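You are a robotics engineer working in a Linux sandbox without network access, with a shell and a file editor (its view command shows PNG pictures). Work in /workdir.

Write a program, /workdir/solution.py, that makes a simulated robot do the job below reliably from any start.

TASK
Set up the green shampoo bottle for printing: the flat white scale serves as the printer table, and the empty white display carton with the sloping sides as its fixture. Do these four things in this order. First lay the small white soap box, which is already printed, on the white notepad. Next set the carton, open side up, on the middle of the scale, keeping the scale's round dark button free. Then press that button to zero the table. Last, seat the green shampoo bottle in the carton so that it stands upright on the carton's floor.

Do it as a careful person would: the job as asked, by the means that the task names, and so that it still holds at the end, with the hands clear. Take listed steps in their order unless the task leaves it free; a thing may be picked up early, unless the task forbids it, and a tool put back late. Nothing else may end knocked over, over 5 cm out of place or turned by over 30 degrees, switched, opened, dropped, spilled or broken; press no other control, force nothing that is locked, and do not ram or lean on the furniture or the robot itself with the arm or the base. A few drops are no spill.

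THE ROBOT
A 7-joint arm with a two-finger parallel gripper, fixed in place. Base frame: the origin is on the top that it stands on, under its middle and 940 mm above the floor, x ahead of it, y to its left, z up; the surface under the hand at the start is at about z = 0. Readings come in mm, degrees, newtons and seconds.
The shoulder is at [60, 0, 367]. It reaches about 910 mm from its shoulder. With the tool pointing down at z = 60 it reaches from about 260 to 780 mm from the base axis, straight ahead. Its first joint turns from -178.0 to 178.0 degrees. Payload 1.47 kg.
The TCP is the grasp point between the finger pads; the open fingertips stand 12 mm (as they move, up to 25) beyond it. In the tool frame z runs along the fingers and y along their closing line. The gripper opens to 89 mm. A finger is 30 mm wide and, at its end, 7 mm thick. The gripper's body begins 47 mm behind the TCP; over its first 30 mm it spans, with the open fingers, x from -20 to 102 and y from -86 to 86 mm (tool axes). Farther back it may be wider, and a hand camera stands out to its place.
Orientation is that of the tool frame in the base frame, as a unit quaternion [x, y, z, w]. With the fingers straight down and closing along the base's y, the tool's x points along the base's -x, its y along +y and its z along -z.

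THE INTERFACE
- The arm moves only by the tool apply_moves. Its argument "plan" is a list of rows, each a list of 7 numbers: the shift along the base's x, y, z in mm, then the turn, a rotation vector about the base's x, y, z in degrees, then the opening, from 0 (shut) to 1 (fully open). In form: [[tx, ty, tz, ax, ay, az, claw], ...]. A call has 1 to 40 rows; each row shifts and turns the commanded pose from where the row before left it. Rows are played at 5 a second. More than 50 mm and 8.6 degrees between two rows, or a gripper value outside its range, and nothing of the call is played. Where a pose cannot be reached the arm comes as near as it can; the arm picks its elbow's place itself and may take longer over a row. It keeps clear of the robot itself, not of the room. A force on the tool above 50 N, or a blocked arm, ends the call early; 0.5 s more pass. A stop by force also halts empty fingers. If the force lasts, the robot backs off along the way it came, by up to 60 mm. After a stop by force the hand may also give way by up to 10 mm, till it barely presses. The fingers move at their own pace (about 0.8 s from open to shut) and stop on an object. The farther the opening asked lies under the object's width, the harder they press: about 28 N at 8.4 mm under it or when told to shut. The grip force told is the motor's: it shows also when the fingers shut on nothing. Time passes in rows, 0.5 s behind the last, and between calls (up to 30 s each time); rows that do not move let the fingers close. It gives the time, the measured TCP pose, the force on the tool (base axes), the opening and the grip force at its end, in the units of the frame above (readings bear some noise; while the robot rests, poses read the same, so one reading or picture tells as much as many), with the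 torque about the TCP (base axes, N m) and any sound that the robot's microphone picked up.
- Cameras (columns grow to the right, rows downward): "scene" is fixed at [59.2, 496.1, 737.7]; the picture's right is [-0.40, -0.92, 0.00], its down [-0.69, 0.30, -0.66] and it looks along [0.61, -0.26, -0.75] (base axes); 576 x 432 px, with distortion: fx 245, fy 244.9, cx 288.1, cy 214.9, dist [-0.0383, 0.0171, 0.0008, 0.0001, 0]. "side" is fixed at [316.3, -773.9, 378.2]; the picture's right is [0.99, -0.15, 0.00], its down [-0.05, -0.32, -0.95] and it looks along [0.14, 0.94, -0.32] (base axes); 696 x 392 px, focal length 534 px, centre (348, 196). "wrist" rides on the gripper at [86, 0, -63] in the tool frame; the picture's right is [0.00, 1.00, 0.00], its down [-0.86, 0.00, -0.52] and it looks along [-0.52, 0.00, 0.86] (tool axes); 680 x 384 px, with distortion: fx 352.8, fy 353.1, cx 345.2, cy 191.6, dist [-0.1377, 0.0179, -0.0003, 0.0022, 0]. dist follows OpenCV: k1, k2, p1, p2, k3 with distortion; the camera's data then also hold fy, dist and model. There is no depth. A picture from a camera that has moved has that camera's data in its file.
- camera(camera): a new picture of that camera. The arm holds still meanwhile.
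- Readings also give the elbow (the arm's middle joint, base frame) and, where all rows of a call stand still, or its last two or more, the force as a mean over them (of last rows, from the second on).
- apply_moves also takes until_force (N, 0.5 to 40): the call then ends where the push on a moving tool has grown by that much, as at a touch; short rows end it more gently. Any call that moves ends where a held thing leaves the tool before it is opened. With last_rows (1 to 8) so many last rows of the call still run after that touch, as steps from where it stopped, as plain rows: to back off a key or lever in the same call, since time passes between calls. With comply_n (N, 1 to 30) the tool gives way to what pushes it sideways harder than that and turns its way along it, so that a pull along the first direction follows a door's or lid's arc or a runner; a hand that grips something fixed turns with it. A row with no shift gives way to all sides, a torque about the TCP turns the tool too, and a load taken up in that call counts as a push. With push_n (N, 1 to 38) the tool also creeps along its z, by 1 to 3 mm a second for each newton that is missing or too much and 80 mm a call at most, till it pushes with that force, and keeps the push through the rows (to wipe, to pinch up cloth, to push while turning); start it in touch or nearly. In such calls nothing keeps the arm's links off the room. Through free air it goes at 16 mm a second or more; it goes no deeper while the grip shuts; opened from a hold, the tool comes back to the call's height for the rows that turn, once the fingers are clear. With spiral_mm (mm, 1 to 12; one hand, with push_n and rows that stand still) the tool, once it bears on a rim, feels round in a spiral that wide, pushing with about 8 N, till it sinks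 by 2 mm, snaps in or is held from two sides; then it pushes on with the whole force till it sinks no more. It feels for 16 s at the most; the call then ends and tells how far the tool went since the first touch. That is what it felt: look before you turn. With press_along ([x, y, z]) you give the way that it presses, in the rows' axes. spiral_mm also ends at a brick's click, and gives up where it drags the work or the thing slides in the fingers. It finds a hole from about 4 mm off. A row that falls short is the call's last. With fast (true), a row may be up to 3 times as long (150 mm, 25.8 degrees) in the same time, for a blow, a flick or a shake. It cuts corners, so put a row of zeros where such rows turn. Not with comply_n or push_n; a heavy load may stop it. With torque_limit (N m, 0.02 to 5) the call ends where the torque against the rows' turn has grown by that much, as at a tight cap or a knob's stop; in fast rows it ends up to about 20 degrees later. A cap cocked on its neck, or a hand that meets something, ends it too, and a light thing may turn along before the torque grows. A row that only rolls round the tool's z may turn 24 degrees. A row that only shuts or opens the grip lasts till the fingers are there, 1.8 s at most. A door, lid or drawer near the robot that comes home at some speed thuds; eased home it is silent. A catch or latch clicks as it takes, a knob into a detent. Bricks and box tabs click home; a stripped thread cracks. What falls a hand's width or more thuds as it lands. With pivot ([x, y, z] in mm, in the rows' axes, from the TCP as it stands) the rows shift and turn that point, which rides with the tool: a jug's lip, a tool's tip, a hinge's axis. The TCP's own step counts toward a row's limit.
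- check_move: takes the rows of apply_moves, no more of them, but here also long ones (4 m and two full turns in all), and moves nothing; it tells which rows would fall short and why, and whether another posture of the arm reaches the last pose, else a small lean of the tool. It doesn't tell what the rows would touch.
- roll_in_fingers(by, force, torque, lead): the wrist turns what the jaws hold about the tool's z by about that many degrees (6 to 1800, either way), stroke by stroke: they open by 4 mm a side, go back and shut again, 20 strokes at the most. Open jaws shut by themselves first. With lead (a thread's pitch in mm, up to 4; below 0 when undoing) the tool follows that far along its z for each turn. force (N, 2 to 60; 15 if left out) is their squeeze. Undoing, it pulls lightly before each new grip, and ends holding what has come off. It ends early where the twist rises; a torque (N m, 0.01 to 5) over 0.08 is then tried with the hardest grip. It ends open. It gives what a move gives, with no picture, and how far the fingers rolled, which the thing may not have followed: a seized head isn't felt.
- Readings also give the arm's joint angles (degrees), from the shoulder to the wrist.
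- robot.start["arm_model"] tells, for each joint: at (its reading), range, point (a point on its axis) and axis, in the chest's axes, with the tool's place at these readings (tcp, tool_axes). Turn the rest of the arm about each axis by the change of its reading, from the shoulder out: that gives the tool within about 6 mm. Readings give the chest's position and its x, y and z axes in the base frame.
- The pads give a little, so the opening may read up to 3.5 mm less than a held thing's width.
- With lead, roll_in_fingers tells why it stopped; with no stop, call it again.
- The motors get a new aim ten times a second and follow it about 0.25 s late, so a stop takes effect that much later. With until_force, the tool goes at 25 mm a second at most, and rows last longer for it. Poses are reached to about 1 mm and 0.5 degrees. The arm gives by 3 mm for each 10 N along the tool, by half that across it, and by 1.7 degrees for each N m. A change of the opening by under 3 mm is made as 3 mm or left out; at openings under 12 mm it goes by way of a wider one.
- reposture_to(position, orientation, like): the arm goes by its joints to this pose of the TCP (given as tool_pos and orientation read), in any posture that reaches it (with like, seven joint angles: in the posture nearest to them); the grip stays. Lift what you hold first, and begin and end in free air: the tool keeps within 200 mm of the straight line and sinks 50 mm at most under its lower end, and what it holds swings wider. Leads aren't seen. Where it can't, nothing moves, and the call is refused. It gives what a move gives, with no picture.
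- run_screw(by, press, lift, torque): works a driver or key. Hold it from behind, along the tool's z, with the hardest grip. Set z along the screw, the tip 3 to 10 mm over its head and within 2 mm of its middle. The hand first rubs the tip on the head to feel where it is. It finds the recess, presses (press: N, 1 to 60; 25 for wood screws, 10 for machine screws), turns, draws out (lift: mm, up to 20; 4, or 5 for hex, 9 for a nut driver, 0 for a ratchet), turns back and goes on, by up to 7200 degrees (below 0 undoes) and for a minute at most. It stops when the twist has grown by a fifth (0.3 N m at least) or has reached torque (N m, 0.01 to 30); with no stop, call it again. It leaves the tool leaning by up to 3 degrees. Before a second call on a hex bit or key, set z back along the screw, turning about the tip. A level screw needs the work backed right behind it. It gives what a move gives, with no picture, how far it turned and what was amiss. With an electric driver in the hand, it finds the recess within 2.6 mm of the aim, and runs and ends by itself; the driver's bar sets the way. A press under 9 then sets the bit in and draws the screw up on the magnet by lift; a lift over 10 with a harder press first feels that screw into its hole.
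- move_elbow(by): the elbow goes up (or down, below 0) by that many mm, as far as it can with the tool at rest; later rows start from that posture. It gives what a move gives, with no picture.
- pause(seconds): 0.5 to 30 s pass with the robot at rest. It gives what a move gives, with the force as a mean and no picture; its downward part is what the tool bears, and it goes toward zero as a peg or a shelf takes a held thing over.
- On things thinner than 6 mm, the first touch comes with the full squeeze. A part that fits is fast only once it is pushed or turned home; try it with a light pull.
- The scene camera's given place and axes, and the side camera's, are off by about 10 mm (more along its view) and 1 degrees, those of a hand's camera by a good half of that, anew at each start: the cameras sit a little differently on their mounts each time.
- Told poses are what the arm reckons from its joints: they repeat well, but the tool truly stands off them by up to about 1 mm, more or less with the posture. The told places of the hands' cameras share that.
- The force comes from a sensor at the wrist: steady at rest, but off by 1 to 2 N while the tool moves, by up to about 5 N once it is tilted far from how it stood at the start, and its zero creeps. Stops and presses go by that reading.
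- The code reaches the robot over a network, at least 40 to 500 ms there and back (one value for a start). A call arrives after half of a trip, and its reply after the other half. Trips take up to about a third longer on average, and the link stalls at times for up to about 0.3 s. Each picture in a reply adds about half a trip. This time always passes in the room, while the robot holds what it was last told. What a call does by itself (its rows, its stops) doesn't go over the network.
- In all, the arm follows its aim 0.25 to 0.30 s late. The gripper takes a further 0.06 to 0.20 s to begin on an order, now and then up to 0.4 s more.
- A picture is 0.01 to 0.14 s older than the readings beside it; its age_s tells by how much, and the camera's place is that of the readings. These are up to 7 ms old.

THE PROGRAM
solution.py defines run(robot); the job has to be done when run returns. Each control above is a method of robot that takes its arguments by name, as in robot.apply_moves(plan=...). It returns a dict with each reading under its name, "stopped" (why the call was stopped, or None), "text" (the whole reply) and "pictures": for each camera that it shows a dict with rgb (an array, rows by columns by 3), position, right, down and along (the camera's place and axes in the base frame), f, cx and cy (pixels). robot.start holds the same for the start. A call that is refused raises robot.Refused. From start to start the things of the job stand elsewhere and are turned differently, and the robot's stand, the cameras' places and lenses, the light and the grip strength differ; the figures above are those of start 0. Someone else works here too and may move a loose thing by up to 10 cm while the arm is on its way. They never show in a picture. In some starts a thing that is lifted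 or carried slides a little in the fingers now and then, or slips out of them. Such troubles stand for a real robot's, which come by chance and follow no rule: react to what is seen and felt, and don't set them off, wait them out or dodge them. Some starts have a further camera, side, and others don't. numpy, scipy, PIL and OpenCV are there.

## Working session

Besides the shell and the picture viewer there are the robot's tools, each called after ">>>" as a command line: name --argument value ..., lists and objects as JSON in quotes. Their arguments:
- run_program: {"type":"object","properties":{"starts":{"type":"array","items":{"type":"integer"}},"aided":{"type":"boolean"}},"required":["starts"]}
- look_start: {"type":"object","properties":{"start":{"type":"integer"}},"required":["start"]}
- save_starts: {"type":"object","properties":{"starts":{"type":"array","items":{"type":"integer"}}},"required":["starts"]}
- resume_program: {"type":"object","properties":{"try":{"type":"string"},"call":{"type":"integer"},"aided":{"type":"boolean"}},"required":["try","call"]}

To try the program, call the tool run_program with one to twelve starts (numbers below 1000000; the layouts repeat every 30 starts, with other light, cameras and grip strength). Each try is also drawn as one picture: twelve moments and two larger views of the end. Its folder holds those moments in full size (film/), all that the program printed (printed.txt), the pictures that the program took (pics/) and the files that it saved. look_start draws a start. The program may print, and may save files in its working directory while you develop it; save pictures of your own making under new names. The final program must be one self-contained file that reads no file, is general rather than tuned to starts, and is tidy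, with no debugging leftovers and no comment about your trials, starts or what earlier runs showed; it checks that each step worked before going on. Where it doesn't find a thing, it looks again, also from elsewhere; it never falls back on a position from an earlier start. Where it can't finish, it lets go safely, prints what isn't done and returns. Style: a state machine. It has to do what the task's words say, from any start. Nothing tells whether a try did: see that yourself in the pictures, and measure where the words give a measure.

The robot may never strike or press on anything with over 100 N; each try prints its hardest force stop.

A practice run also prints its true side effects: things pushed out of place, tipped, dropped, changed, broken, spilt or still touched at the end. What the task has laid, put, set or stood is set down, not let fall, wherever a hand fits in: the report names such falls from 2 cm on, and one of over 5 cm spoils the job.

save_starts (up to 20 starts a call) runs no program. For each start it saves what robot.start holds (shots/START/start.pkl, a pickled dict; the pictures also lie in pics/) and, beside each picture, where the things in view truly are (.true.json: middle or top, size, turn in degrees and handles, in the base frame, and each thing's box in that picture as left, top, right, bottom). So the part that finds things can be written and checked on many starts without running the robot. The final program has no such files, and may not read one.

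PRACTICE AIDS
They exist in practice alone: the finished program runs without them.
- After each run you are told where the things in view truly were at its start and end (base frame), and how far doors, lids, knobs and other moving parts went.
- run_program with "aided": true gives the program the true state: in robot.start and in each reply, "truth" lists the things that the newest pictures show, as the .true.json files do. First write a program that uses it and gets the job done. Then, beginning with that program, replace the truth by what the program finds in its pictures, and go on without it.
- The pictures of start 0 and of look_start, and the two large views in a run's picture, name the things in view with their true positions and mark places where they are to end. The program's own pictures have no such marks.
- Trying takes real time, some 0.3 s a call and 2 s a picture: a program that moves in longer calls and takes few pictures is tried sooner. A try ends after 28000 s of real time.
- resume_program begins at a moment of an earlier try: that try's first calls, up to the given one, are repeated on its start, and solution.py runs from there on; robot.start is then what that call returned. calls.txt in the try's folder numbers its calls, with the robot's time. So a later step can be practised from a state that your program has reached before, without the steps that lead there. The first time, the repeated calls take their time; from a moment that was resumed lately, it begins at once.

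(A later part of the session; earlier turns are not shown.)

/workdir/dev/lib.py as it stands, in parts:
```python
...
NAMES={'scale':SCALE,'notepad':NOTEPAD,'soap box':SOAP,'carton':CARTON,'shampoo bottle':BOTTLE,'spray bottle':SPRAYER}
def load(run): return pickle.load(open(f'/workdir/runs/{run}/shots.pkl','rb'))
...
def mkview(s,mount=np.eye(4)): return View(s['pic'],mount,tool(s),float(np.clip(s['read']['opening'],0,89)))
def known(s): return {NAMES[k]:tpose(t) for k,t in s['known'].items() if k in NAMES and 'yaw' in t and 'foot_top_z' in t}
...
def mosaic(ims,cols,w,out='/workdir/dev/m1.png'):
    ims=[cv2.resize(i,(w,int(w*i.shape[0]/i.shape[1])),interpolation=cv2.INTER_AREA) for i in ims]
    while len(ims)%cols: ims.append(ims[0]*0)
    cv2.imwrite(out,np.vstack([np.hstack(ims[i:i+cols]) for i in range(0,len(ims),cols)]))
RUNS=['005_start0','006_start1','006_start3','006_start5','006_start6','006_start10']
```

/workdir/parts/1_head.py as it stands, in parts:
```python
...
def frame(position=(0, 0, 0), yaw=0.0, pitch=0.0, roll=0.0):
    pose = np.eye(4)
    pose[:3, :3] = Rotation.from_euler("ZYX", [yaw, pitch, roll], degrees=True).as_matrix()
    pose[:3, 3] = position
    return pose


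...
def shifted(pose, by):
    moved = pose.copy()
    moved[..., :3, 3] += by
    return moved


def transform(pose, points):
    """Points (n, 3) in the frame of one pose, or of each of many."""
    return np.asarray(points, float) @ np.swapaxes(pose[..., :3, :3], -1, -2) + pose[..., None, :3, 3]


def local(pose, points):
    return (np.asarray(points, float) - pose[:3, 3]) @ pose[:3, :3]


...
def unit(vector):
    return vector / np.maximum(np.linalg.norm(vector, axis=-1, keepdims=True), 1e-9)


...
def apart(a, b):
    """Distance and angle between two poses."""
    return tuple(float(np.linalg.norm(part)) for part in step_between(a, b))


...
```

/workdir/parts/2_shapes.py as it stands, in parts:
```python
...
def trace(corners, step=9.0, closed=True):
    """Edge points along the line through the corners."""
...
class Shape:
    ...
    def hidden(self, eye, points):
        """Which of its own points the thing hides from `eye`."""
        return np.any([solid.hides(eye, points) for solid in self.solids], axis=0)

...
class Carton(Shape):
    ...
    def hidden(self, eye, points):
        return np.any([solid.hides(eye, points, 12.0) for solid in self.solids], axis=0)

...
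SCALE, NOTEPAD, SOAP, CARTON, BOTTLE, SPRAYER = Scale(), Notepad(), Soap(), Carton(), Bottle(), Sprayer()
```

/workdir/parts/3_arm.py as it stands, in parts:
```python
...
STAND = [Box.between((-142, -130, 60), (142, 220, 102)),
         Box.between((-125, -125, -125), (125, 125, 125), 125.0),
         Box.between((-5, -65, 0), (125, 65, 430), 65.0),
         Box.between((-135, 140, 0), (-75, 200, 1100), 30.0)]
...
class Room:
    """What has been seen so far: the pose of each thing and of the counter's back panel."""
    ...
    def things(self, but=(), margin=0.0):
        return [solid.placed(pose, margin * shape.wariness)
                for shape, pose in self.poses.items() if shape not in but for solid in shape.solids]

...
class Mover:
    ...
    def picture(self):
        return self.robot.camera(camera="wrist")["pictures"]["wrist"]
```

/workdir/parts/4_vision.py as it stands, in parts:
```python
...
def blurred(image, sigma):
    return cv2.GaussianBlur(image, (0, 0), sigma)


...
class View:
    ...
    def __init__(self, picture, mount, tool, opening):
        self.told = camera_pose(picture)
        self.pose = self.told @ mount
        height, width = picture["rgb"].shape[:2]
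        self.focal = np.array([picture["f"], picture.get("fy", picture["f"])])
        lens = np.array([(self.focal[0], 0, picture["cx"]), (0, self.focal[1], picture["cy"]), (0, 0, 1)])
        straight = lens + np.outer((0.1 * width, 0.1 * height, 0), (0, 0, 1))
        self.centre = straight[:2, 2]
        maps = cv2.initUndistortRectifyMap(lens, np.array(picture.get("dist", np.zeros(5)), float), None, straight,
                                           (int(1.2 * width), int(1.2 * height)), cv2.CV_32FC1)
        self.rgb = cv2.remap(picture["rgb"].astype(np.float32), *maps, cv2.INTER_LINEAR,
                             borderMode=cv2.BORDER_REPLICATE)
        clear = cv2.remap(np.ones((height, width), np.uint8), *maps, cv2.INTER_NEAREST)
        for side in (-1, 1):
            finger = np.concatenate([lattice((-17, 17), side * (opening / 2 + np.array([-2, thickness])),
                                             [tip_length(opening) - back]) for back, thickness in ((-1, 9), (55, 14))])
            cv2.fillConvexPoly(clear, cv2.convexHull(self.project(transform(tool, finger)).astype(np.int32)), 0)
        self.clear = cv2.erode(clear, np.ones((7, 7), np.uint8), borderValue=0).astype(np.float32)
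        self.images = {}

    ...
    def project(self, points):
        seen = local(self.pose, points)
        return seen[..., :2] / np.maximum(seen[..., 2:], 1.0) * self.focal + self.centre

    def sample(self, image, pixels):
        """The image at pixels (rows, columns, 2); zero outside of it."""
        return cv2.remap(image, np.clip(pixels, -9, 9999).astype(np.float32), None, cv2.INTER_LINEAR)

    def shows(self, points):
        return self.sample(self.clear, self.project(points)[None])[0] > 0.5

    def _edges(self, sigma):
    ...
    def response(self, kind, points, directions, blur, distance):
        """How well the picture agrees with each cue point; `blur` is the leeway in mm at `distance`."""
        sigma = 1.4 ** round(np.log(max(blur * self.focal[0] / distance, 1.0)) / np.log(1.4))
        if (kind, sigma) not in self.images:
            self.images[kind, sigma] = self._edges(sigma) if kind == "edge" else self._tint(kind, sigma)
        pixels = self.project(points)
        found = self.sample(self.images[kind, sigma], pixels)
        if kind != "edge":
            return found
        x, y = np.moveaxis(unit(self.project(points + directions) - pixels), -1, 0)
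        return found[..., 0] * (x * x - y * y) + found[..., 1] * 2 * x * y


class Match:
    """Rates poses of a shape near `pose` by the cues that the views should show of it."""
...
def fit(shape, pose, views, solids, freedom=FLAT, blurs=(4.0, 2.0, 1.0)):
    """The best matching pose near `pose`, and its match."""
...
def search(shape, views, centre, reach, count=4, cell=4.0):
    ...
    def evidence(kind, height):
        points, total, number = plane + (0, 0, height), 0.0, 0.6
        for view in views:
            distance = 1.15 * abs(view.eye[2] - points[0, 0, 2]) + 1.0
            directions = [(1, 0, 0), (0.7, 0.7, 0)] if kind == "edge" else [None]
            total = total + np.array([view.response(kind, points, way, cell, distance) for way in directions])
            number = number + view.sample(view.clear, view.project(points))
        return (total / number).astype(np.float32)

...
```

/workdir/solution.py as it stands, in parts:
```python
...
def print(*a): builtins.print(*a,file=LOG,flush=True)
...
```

View /workdir/dev/m1.png

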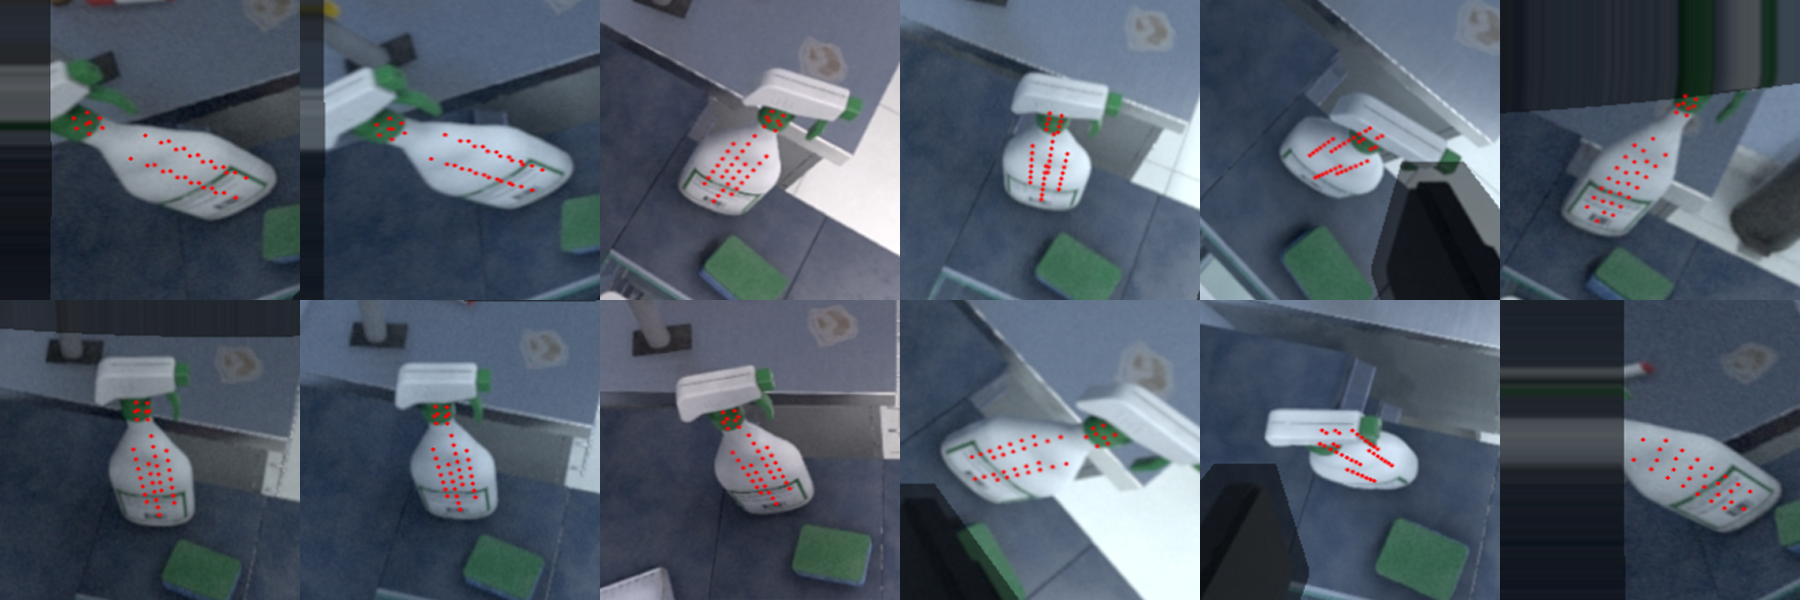

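View /workdir/dev/m2.png

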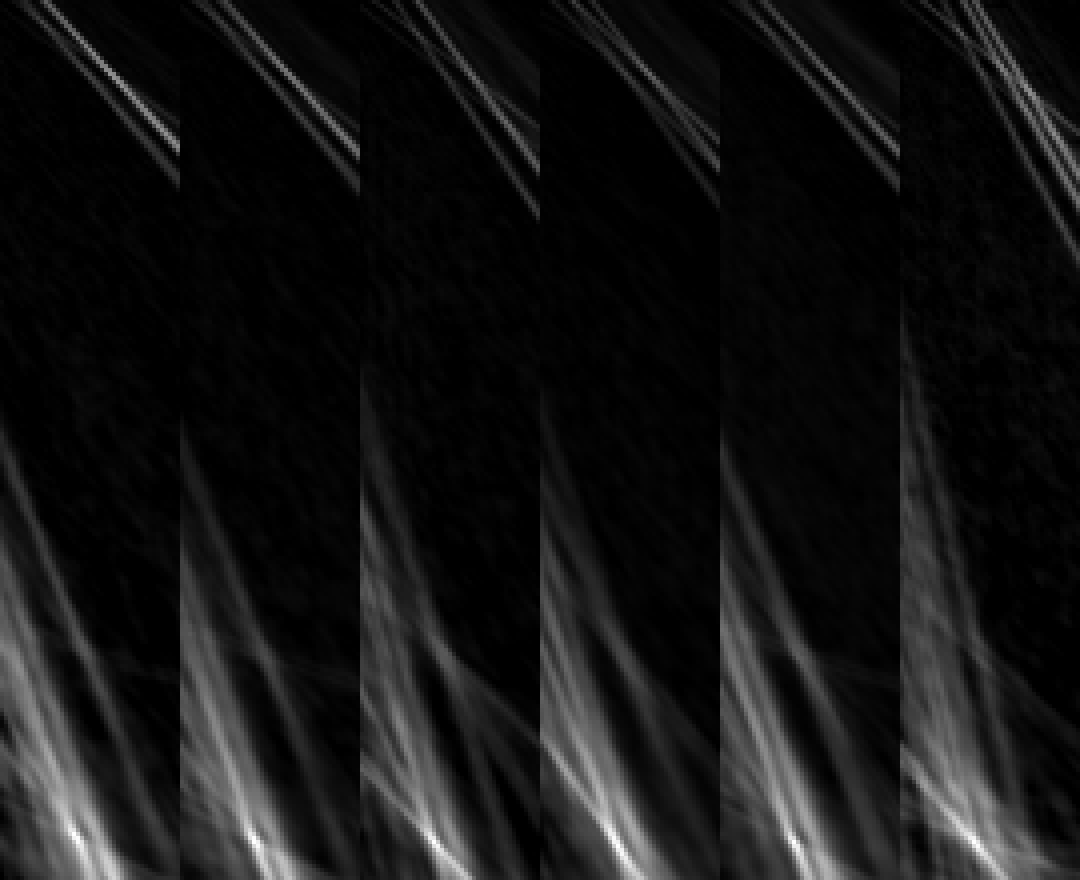

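View /workdir/dev/m3.png

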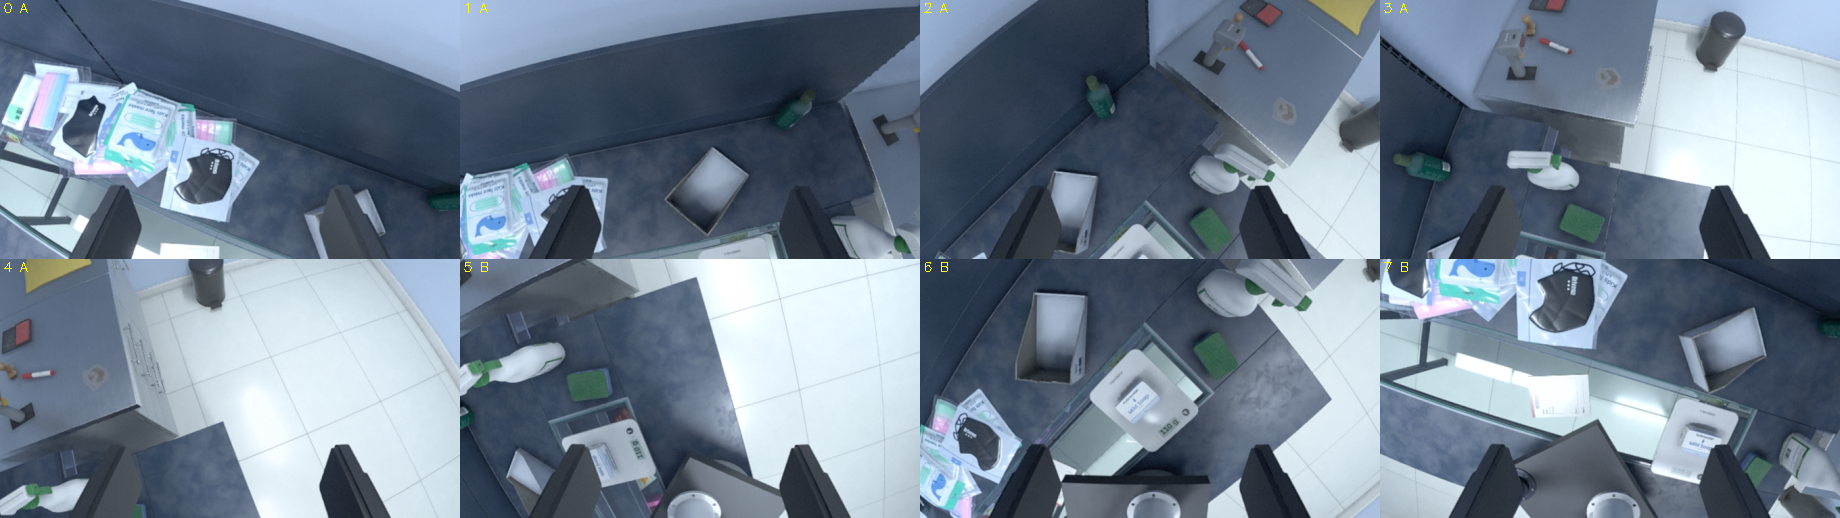

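```bash
cd /workdir; python - <<'EOF'
s=open('parts/4_vision.py').read()
s=s.replace('''        seen = local(self.pose, points)
        return seen[..., :2] / np.maximum(seen[..., 2:], 1.0) * self.focal + self.centre
''','''        matrix = self.lens @ np.linalg.inv(self.pose)[:3]
        return cv2.perspectiveTransform(points.reshape(1, -1, 3), matrix).reshape(*points.shape[:-1], 2)
''')
s=s.replace('''        self.focal = np.array([picture["f"], picture.get("fy", picture["f"])])
        lens = np.array([(self.focal[0], 0, picture["cx"]), (0, self.focal[1], picture["cy"]), (0, 0, 1)])
        straight = lens + np.outer((0.1 * width, 0.1 * height, 0), (0, 0, 1))
        self.centre = straight[:2, 2]
''','''        lens = np.array([(picture["f"], 0, picture["cx"]), (0, picture.get("fy", picture["f"]), picture["cy"]), (0, 0, 1)])
        self.lens = lens + np.outer((0.1 * width, 0.1 * height, 0), (0, 0, 1))
''').replace("None, straight,","None, self.lens,").replace("self.focal[0]","self.lens[0, 0]")
s=s.replace('''        x, y = np.moveaxis(unit(self.project(points + directions) - pixels), -1, 0)
        return found[..., 0] * (x * x - y * y) + found[..., 1] * 2 * x * y
''','''        along = self.project(points + np.asarray(directions, points.dtype)) - pixels
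        x, y = along[..., 0], along[..., 1]
        return (found[..., 0] * (x * x - y * y) + found[..., 1] * 2 * x * y) / (x * x + y * y + 1e-9)
''')
s=s.replace('''        return self.sample(self.clear, self.project(points)[None])[0] > 0.5
''','''        return (self.sample(self.clear, self.project(points)[None])[0] > 0.5) & (local(self.pose, points)[:, 2] > 30)
''')
s=s.replace("points, total, number = plane + (0, 0, height), 0.0, 0.6","points, total, number = np.float32(plane + (0, 0, height)), 0.0, 0.6")
open('parts/4_vision.py','w').write(s)
EOF
cat > dev/v7.py <<'EOF'
exec(open('/workdir/dev/lib.py').read())
mounts=pickle.load(open('/workdir/dev/mounts.pkl','rb'))
rng=np.random.default_rng(0)
res={}
for run in RUNS:
    sh=load(run)
    for s in sh:
        tag=s['tag']; K=known(s)
        if tag in 'AB' or tag.split()[0] in ('lift','carry','lost'): continue
        subj=[x for x in (SOAP,CARTON,BOTTLE) if x.name in tag]
        subj+={'scale':[SCALE],'pad':[NOTEPAD],'out soap box':[NOTEPAD],'out carton':[SCALE],'placed':[SCALE,CARTON],'hover button':[SCALE],'final':[SCALE,CARTON,BOTTLE]}.get(tag,[])
        v=mkview(s,mounts[run])
        for shape in subj:
            room=Room(); room.poses=K; solids=room.things(but=(shape,))+STAND
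            T=K[shape]; p,m=fit(shape,T@frame((*rng.normal(0,2.5,2),0),rng.normal(0,1)),[v],solids)
            cov=Match(shape,p,[v],solids).cover
            false=[]
            for k in range(5):
                a=rng.uniform(0,6.28); d=rng.uniform(20,100)
                q,mm=fit(shape,T@frame((d*np.cos(a),d*np.sin(a),0),rng.normal(0,5)),[v],solids,blurs=(4,2))
                if apart(q,T)[0]>8: false.append(mm)
            e=apart(p,T)
            res.setdefault((tag,shape.name),[]).append(f'{m:.2f}/{max(false+[0]):.2f} c{cov:.2f} {e[0]:.1f}mm{(e[1] if shape is not BOTTLE else 0):.1f}')
for k,v in res.items(): print(f'{k[0][:14]:14s} {k[1][:6]:6s}',' | '.join(v))
EOF
time python dev/v7.py
```

```text
scale          scale  0.66/0.16 c1.00 2.4mm0.3 | 0.76/0.21 c1.00 2.0mm0.1 | 0.71/0.25 c0.99 1.6mm0.2 | 0.79/0.27 c0.94 1.6mm0.2 | 0.67/0.14 c1.00 1.7mm0.0 | 0.66/0.22 c1.00 1.6mm0.2 | 0.72/0.29 c0.96 1.7mm0.3 | 0.70/0.32 c0.99 1.8mm0.2 | 0.70/0.24 c0.97 1.3mm0.5 | 0.78/0.24 c1.00 1.7mm0.3 | 0.67/0.23 c0.96 1.2mm0.2 | 0.75/0.38 c1.00 1.0mm0.4
pad            notepa 0.82/0.36 c1.00 0.8mm0.5 | 0.88/0.60 c1.00 2.4mm0.0 | 0.85/0.30 c1.00 1.5mm0.4 | 0.82/0.24 c1.00 1.1mm0.3 | 0.82/0.34 c0.98 1.1mm0.0 | 0.89/0.52 c1.00 1.4mm0.3
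look soap box  soap b 0.51/0.21 c0.80 1.1mm0.1 | 0.53/0.31 c0.80 1.7mm0.3 | 0.57/0.35 c0.86 0.9mm0.2 | 0.54/0.18 c0.80 1.2mm0.3 | 0.55/0.29 c0.80 1.0mm0.2 | 0.51/0.25 c0.80 1.5mm1.1
hover soap box soap b 0.47/0.26 c0.80 1.3mm0.1 | 0.55/0.21 c0.84 1.4mm0.2 | 0.54/0.25 c0.84 1.5mm0.2 | 0.56/0.25 c0.84 1.8mm0.0 | 0.57/0.20 c0.84 1.6mm0.3 | 0.59/0.28 c0.84 2.4mm0.1
near soap box  soap b 0.45/0.20 c0.84 0.9mm0.2 | 0.45/0.28 c0.84 2.1mm2.7 | 0.49/0.36 c0.84 1.4mm0.7 | 0.50/0.35 c0.84 2.2mm0.7 | 0.46/0.28 c0.84 0.4mm0.5 | 0.53/0.29 c0.84 2.8mm0.2
at soap box    soap b 0.36/0.33 c0.39 3.6mm0.7 | 0.33/0.35 c0.40 3.9mm0.2 | 0.37/0.42 c0.40 1.4mm0.2 | 0.43/0.32 c0.40 1.7mm1.1 | 0.42/0.37 c0.38 4.3mm1.1 | 0.46/0.30 c0.75 3.3mm0.1
closed soap bo soap b 0.40/0.42 c0.37 6.0mm1.0
down soap box  soap b 0.15/0.28 c0.34 2.9mm3.0
open soap box  soap b 0.18/0.20 c0.41 16.8mm24.9
out soap box   soap b 0.46/0.37 c0.80 1.0mm0.0 | 0.39/0.33 c0.84 2.6mm0.0 | 0.54/0.26 c0.84 2.8mm0.1 | 0.43/0.31 c0.84 2.2mm0.3 | 0.53/0.32 c0.84 3.4mm0.2 | 0.54/0.25 c0.84 2.9mm0.1
out soap box   notepa 0.39/0.30 c0.30 1.3mm0.5 | 0.42/0.28 c0.39 0.7mm0.0 | 0.82/0.50 c0.88 0.4mm0.5 | 0.69/0.31 c0.90 1.4mm0.4 | 0.76/0.51 c0.90 3.7mm0.2 | 0.69/0.34 c0.53 3.1mm0.4
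look carton    carton 0.58/0.21 c0.90 4.2mm0.3 | 0.56/0.21 c0.82 3.5mm0.3 | 0.58/0.46 c0.90 3.5mm0.2 | 0.56/0.15 c0.82 2.8mm0.2 | 0.61/0.18 c0.99 1.4mm0.5 | 0.57/0.17 c0.82 2.4mm0.2 | 0.54/0.23 c0.82 1.0mm0.5 | 0.55/0.28 c0.82 0.9mm0.1
hover carton   carton 0.54/0.15 c0.57 2.3mm1.6 | 0.57/0.19 c0.85 3.3mm0.2 | 0.57/0.23 c0.86 3.5mm0.1 | 0.47/0.15 c0.56 2.5mm1.2 | 0.54/0.22 c0.82 2.0mm0.5 | 0.55/0.22 c0.55 5.2mm0.1 | 0.41/0.13 c0.50 2.0mm0.8 | 0.49/0.25 c0.57 1.6mm0.0
near carton    carton 0.53/0.24 c0.50 5.4mm0.1 | 0.65/0.21 c0.83 3.3mm0.3 | 0.63/0.39 c0.83 4.3mm0.1 | 0.49/0.08 c0.47 4.8mm0.3 | 0.51/0.33 c0.74 1.2mm0.9 | 0.53/0.26 c0.44 2.3mm0.1 | 0.43/0.24 c0.47 2.0mm0.5 | 0.44/0.10 c0.47 3.0mm0.0
at carton      carton 0.39/0.33 c0.21 3.6mm0.5 | 0.62/0.15 c0.65 3.7mm0.5 | 0.60/0.26 c0.65 4.2mm0.3 | 0.44/0.14 c0.34 5.2mm0.0 | 0.59/0.32 c0.60 2.9mm0.6 | 0.46/0.04 c0.30 2.9mm0.1 | 0.45/0.32 c0.28 2.2mm0.5 | 0.43/0.25 c0.29 2.4mm0.2
closed carton  carton 0.34/0.16 c0.20 3.2mm0.8
down carton    carton 0.35/0.30 c0.20 0.3mm0.7
open carton    carton 0.38/0.21 c0.23 3.9mm0.1
out carton     carton 0.51/0.29 c0.58 2.4mm0.3 | 0.64/0.28 c0.88 2.3mm0.1 | 0.57/0.20 c0.91 2.6mm0.2 | 0.52/0.22 c0.59 2.4mm0.1 | 0.53/0.25 c0.78 9.7mm0.0 | 0.51/0.17 c0.58 1.5mm0.1 | 0.49/0.22 c0.73 2.3mm0.0 | 0.50/0.20 c0.56 1.9mm0.0
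out carton     scale  0.62/0.34 c0.50 2.1mm0.1 | 0.75/0.24 c0.80 1.7mm0.1 | 0.34/0.16 c0.29 2.3mm0.2 | 0.50/0.21 c0.48 0.7mm0.1 | 0.29/0.26 c0.18 4.2mm1.8 | 0.56/0.24 c0.41 2.4mm0.4 | 0.62/0.23 c0.67 3.3mm0.2 | 0.57/0.23 c0.46 2.8mm0.2
placed         scale  0.64/0.17 c0.76 1.9mm0.1 | 0.67/0.24 c0.67 1.4mm0.1 | 0.67/0.39 c0.75 1.8mm0.0 | 0.74/0.40 c0.70 1.5mm0.1 | 0.72/0.26 c0.75 1.3mm0.2 | 0.75/0.18 c0.67 2.7mm0.2
placed         carton 0.46/0.22 c0.93 0.8mm0.1 | 0.51/0.19 c0.90 3.2mm0.1 | 0.54/0.20 c0.82 3.5mm0.4 | 0.63/0.30 c0.89 3.2mm0.1 | 0.50/0.25 c1.00 1.0mm0.1 | 0.55/0.24 c0.89 3.3mm0.2
hover button   scale  0.65/0.18 c0.59 1.7mm0.1 | 0.64/0.11 c0.60 1.2mm0.5 | 0.61/0.32 c0.60 1.5mm0.0 | 0.69/0.29 c0.66 1.3mm0.3 | 0.65/0.14 c0.64 1.1mm0.3 | 0.63/0.23 c0.54 2.9mm0.0
look shampoo b shampo 0.91/0.68 c1.00 1.6mm0.0 | 0.92/0.58 c1.00 1.1mm0.0 | 0.91/0.44 c1.00 0.8mm0.0 | 0.92/0.56 c1.00 1.0mm0.0 | 0.92/0.14 c1.00 2.3mm0.0 | 0.88/0.71 c1.00 1.3mm0.0
hover shampoo  shampo 0.90/0.20 c1.00 1.4mm0.0 | 0.87/0.22 c1.00 1.3mm0.0 | 0.90/0.24 c1.00 0.9mm0.0 | 0.91/0.16 c1.00 0.8mm0.0
near shampoo b shampo 0.85/0.66 c1.00 0.7mm0.0 | 0.60/0.13 c1.00 3.5mm0.0 | 0.60/0.18 c1.00 0.8mm0.0 | 0.89/0.63 c1.00 1.2mm0.0
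at shampoo bot shampo 0.76/0.53 c0.96 1.2mm0.0 | 0.57/0.43 c0.99 1.4mm0.0 | 0.58/0.28 c0.97 0.7mm0.0 | 0.88/0.02 c1.00 1.9mm0.0
closed shampoo shampo 0.66/0.52 c0.63 1.9mm0.0
down shampoo b shampo 0.60/0.56 c0.63 1.7mm0.0
open shampoo b shampo 0.65/0.61 c0.95 0.7mm0.0
out shampoo bo shampo 0.72/0.64 c1.00 0.8mm0.0 | 0.75/0.16 c1.00 0.1mm0.0 | 0.71/0.14 c1.00 1.3mm0.0 | 0.68/0.24 c1.00 1.6mm0.0
final          scale  0.64/0.28 c0.77 2.2mm0.1 | 0.71/0.19 c0.64 0.5mm0.1 | 0.70/0.12 c0.71 2.2mm0.3 | 0.79/0.27 c0.64 1.1mm0.4
final          carton 0.61/0.35 c0.82 2.0mm0.9 | 0.60/0.30 c0.76 3.1mm0.2 | 0.61/0.36 c0.78 3.3mm0.2 | 0.69/0.32 c0.85 4.0mm0.1
final          shampo 0.67/0.15 c1.00 1.0mm0.0 | 0.74/0.23 c1.00 0.6mm0.0 | 0.64/0.52 c1.00 1.5mm0.0 | 0.80/0.08 c1.00 2.8mm0.0
real	1m54.257s
user	1m52.655s
sys	0m1.112s
```

```bash
cd /workdir; cat > dev/v8.py <<'EOF'
exec(open('/workdir/dev/lib.py').read())
mounts=pickle.load(open('/workdir/dev/mounts.pkl','rb'))
OFF={'005_start0':(1,1.7),'006_start1':(1,-1.3),'006_start3':(1.6,-.4),'006_start5':(-.6,-1.6),'006_start6':(-1.4,.5),'006_start10':(.7,-.7)}
segs={CARTON:[((59.5,-89,18),(59.5,-60,22)),((59.5,-60,22),(59.5,-2,58)),((59.5,-2,58),(59.5,56,94)),((59.5,56,94),(59.5,89,94)),((59,89.5,94),(20,89.5,94)),((20,89.5,94),(-20,89.5,94)),((-20,89.5,94),(-59,89.5,94)),
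  ((-59.5,89,94),(-59.5,56,94)),((-59.5,56,94),(-59.5,-2,58)),((-59.5,-2,58),(-59.5,-60,22)),((-59.5,-60,22),(-59.5,-89,18)),((-59,-89.5,18),(59,-89.5,18)),
  ((59.5,-89,2),(59.5,89,2)),((59,89.5,2),(-59,89.5,2)),((-59.5,89,2),(-59.5,-89,2)),((-59,-89.5,2),(59,-89.5,2))],
 SOAP:[((46,-28,34),(46,28,34)),((43,31,34),(-43,31,34)),((-46,28,34),(-46,-28,34)),((-43,-31,34),(43,-31,34)),((46,-28,0),(46,28,0)),((43,31,0),(-43,31,0)),((-46,28,0),(-46,-28,0)),((-43,-31,0),(43,-31,0)),((-40,-18,34),(40,-18,34))]}
o=np.arange(-10,10.1,.5); acc={}
for run in RUNS:
    for s in load(run):
        tag=s['tag']; K=known(s)
        if tag.split()[0] in ('lift','carry','lost','closed','down','open','at','A','B'): continue
        v=mkview(s,mounts[run])
        for shape in segs:
            if shape not in K: continue
            T=shifted(K[shape],(*OFF[run],0)); eye=local(T,v.eye); d=np.linalg.norm(eye)
            if d>450: continue
            for k,(a,b) in enumerate(segs[shape]):
                e=trace([a,b],5,False); e=e[~shape.hidden(eye,e[:,:3])&v.shows(transform(T,e[:,:3]))]
                if not len(e): continue
                n=unit(np.cross(e[0,3:],(0,0,1.)))
                P=e[None,None,:,:3]+o[None,:,None,None]*n+o[::-1,None,None,None]*np.array([0,0,1.])
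                r=v.response('edge',transform(T,P.reshape(-1,len(e),3)),T[:3,:3]@e[0,3:],0.8,d).sum(1).reshape(len(o),len(o))
                x=acc.setdefault((shape.name,k),[0,0]); x[0]=x[0]+r; x[1]+=len(e)
ims=[]
for (n,k),(r,c) in sorted(acc.items()):
    r=r/c; i,j=np.unravel_index(blurred(r,1.5).argmax(),r.shape); print(n,k,segs[NAMES[n]][k],'out',o[j],'up',o[::-1][i],round(r[i,j],2),'at0',round(r[20,20],2),c)
    im=cv2.resize(np.clip(r*300,0,255).astype(np.uint8),(205,205),interpolation=cv2.INTER_NEAREST); cv2.drawMarker(im,(102,102),255,0,8); cv2.putText(im,f'{n} {k}',(2,12),0,.45,255); ims.append(im)
mosaic(ims,8,205)
EOF
python dev/v8.py
```

```text
carton 0 ((59.5, -89, 18), (59.5, -60, 22)) out 1.0 up 0.0 0.67 at0 0.57 260
carton 1 ((59.5, -60, 22), (59.5, -2, 58)) out 1.5 up -0.5 0.71 at0 0.45 725
carton 2 ((59.5, -2, 58), (59.5, 56, 94)) out 1.5 up -1.0 0.69 at0 0.49 775
carton 3 ((59.5, 56, 94), (59.5, 89, 94)) out 1.5 up -0.5 0.63 at0 0.46 386
carton 4 ((59, 89.5, 94), (20, 89.5, 94)) out 0.0 up 3.5 0.54 at0 0.33 426
carton 5 ((20, 89.5, 94), (-20, 89.5, 94)) out 0.0 up 4.0 0.44 at0 0.22 391
carton 6 ((-20, 89.5, 94), (-59, 89.5, 94)) out 0.0 up -0.5 0.49 at0 0.48 441
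carton 7 ((-59.5, 89, 94), (-59.5, 56, 94)) out 1.0 up -0.5 0.63 at0 0.5 417
carton 8 ((-59.5, 56, 94), (-59.5, -2, 58)) out 1.0 up -1.5 0.67 at0 0.54 850
carton 9 ((-59.5, -2, 58), (-59.5, -60, 22)) out 0.0 up 2.5 0.65 at0 0.53 777
carton 10 ((-59.5, -60, 22), (-59.5, -89, 18)) out 1.0 up -1.5 0.61 at0 0.52 274
carton 11 ((-59, -89.5, 18), (59, -89.5, 18)) out 1.5 up -3.0 0.71 at0 0.52 1047
carton 12 ((59.5, -89, 2), (59.5, 89, 2)) out -1.0 up 0.0 0.59 at0 0.5 1639
carton 13 ((59, 89.5, 2), (-59, 89.5, 2)) out 1.0 up -2.5 0.39 at0 0.33 1156
carton 14 ((-59.5, 89, 2), (-59.5, -89, 2)) out 0.0 up -5.5 0.54 at0 0.37 1319
carton 15 ((-59, -89.5, 2), (59, -89.5, 2)) out 0.5 up 10.0 0.51 at0 0.28 811
soap box 0 ((46, -28, 34), (46, 28, 34)) out -1.0 up -1.0 0.55 at0 0.45 429
soap box 1 ((43, 31, 34), (-43, 31, 34)) out -2.0 up -1.5 0.64 at0 0.3 664
soap box 2 ((-46, 28, 34), (-46, -28, 34)) out -1.0 up -1.5 0.61 at0 0.35 422
soap box 3 ((-43, -31, 34), (43, -31, 34)) out -0.5 up -2.5 0.68 at0 0.41 647
soap box 4 ((46, -28, 0), (46, 28, 0)) out -2.0 up -3.5 0.44 at0 0.39 266
soap box 5 ((43, 31, 0), (-43, 31, 0)) out -1.0 up 2.5 0.62 at0 0.34 175
soap box 6 ((-46, 28, 0), (-46, -28, 0)) out -2.0 up -3.5 0.47 at0 0.33 110
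soap box 7 ((-43, -31, 0), (43, -31, 0)) out -2.0 up 0.0 0.52 at0 0.42 105
soap box 8 ((-40, -18, 34), (40, -18, 34)) out 0.5 up -1.5 0.62 at0 0.6 604
```

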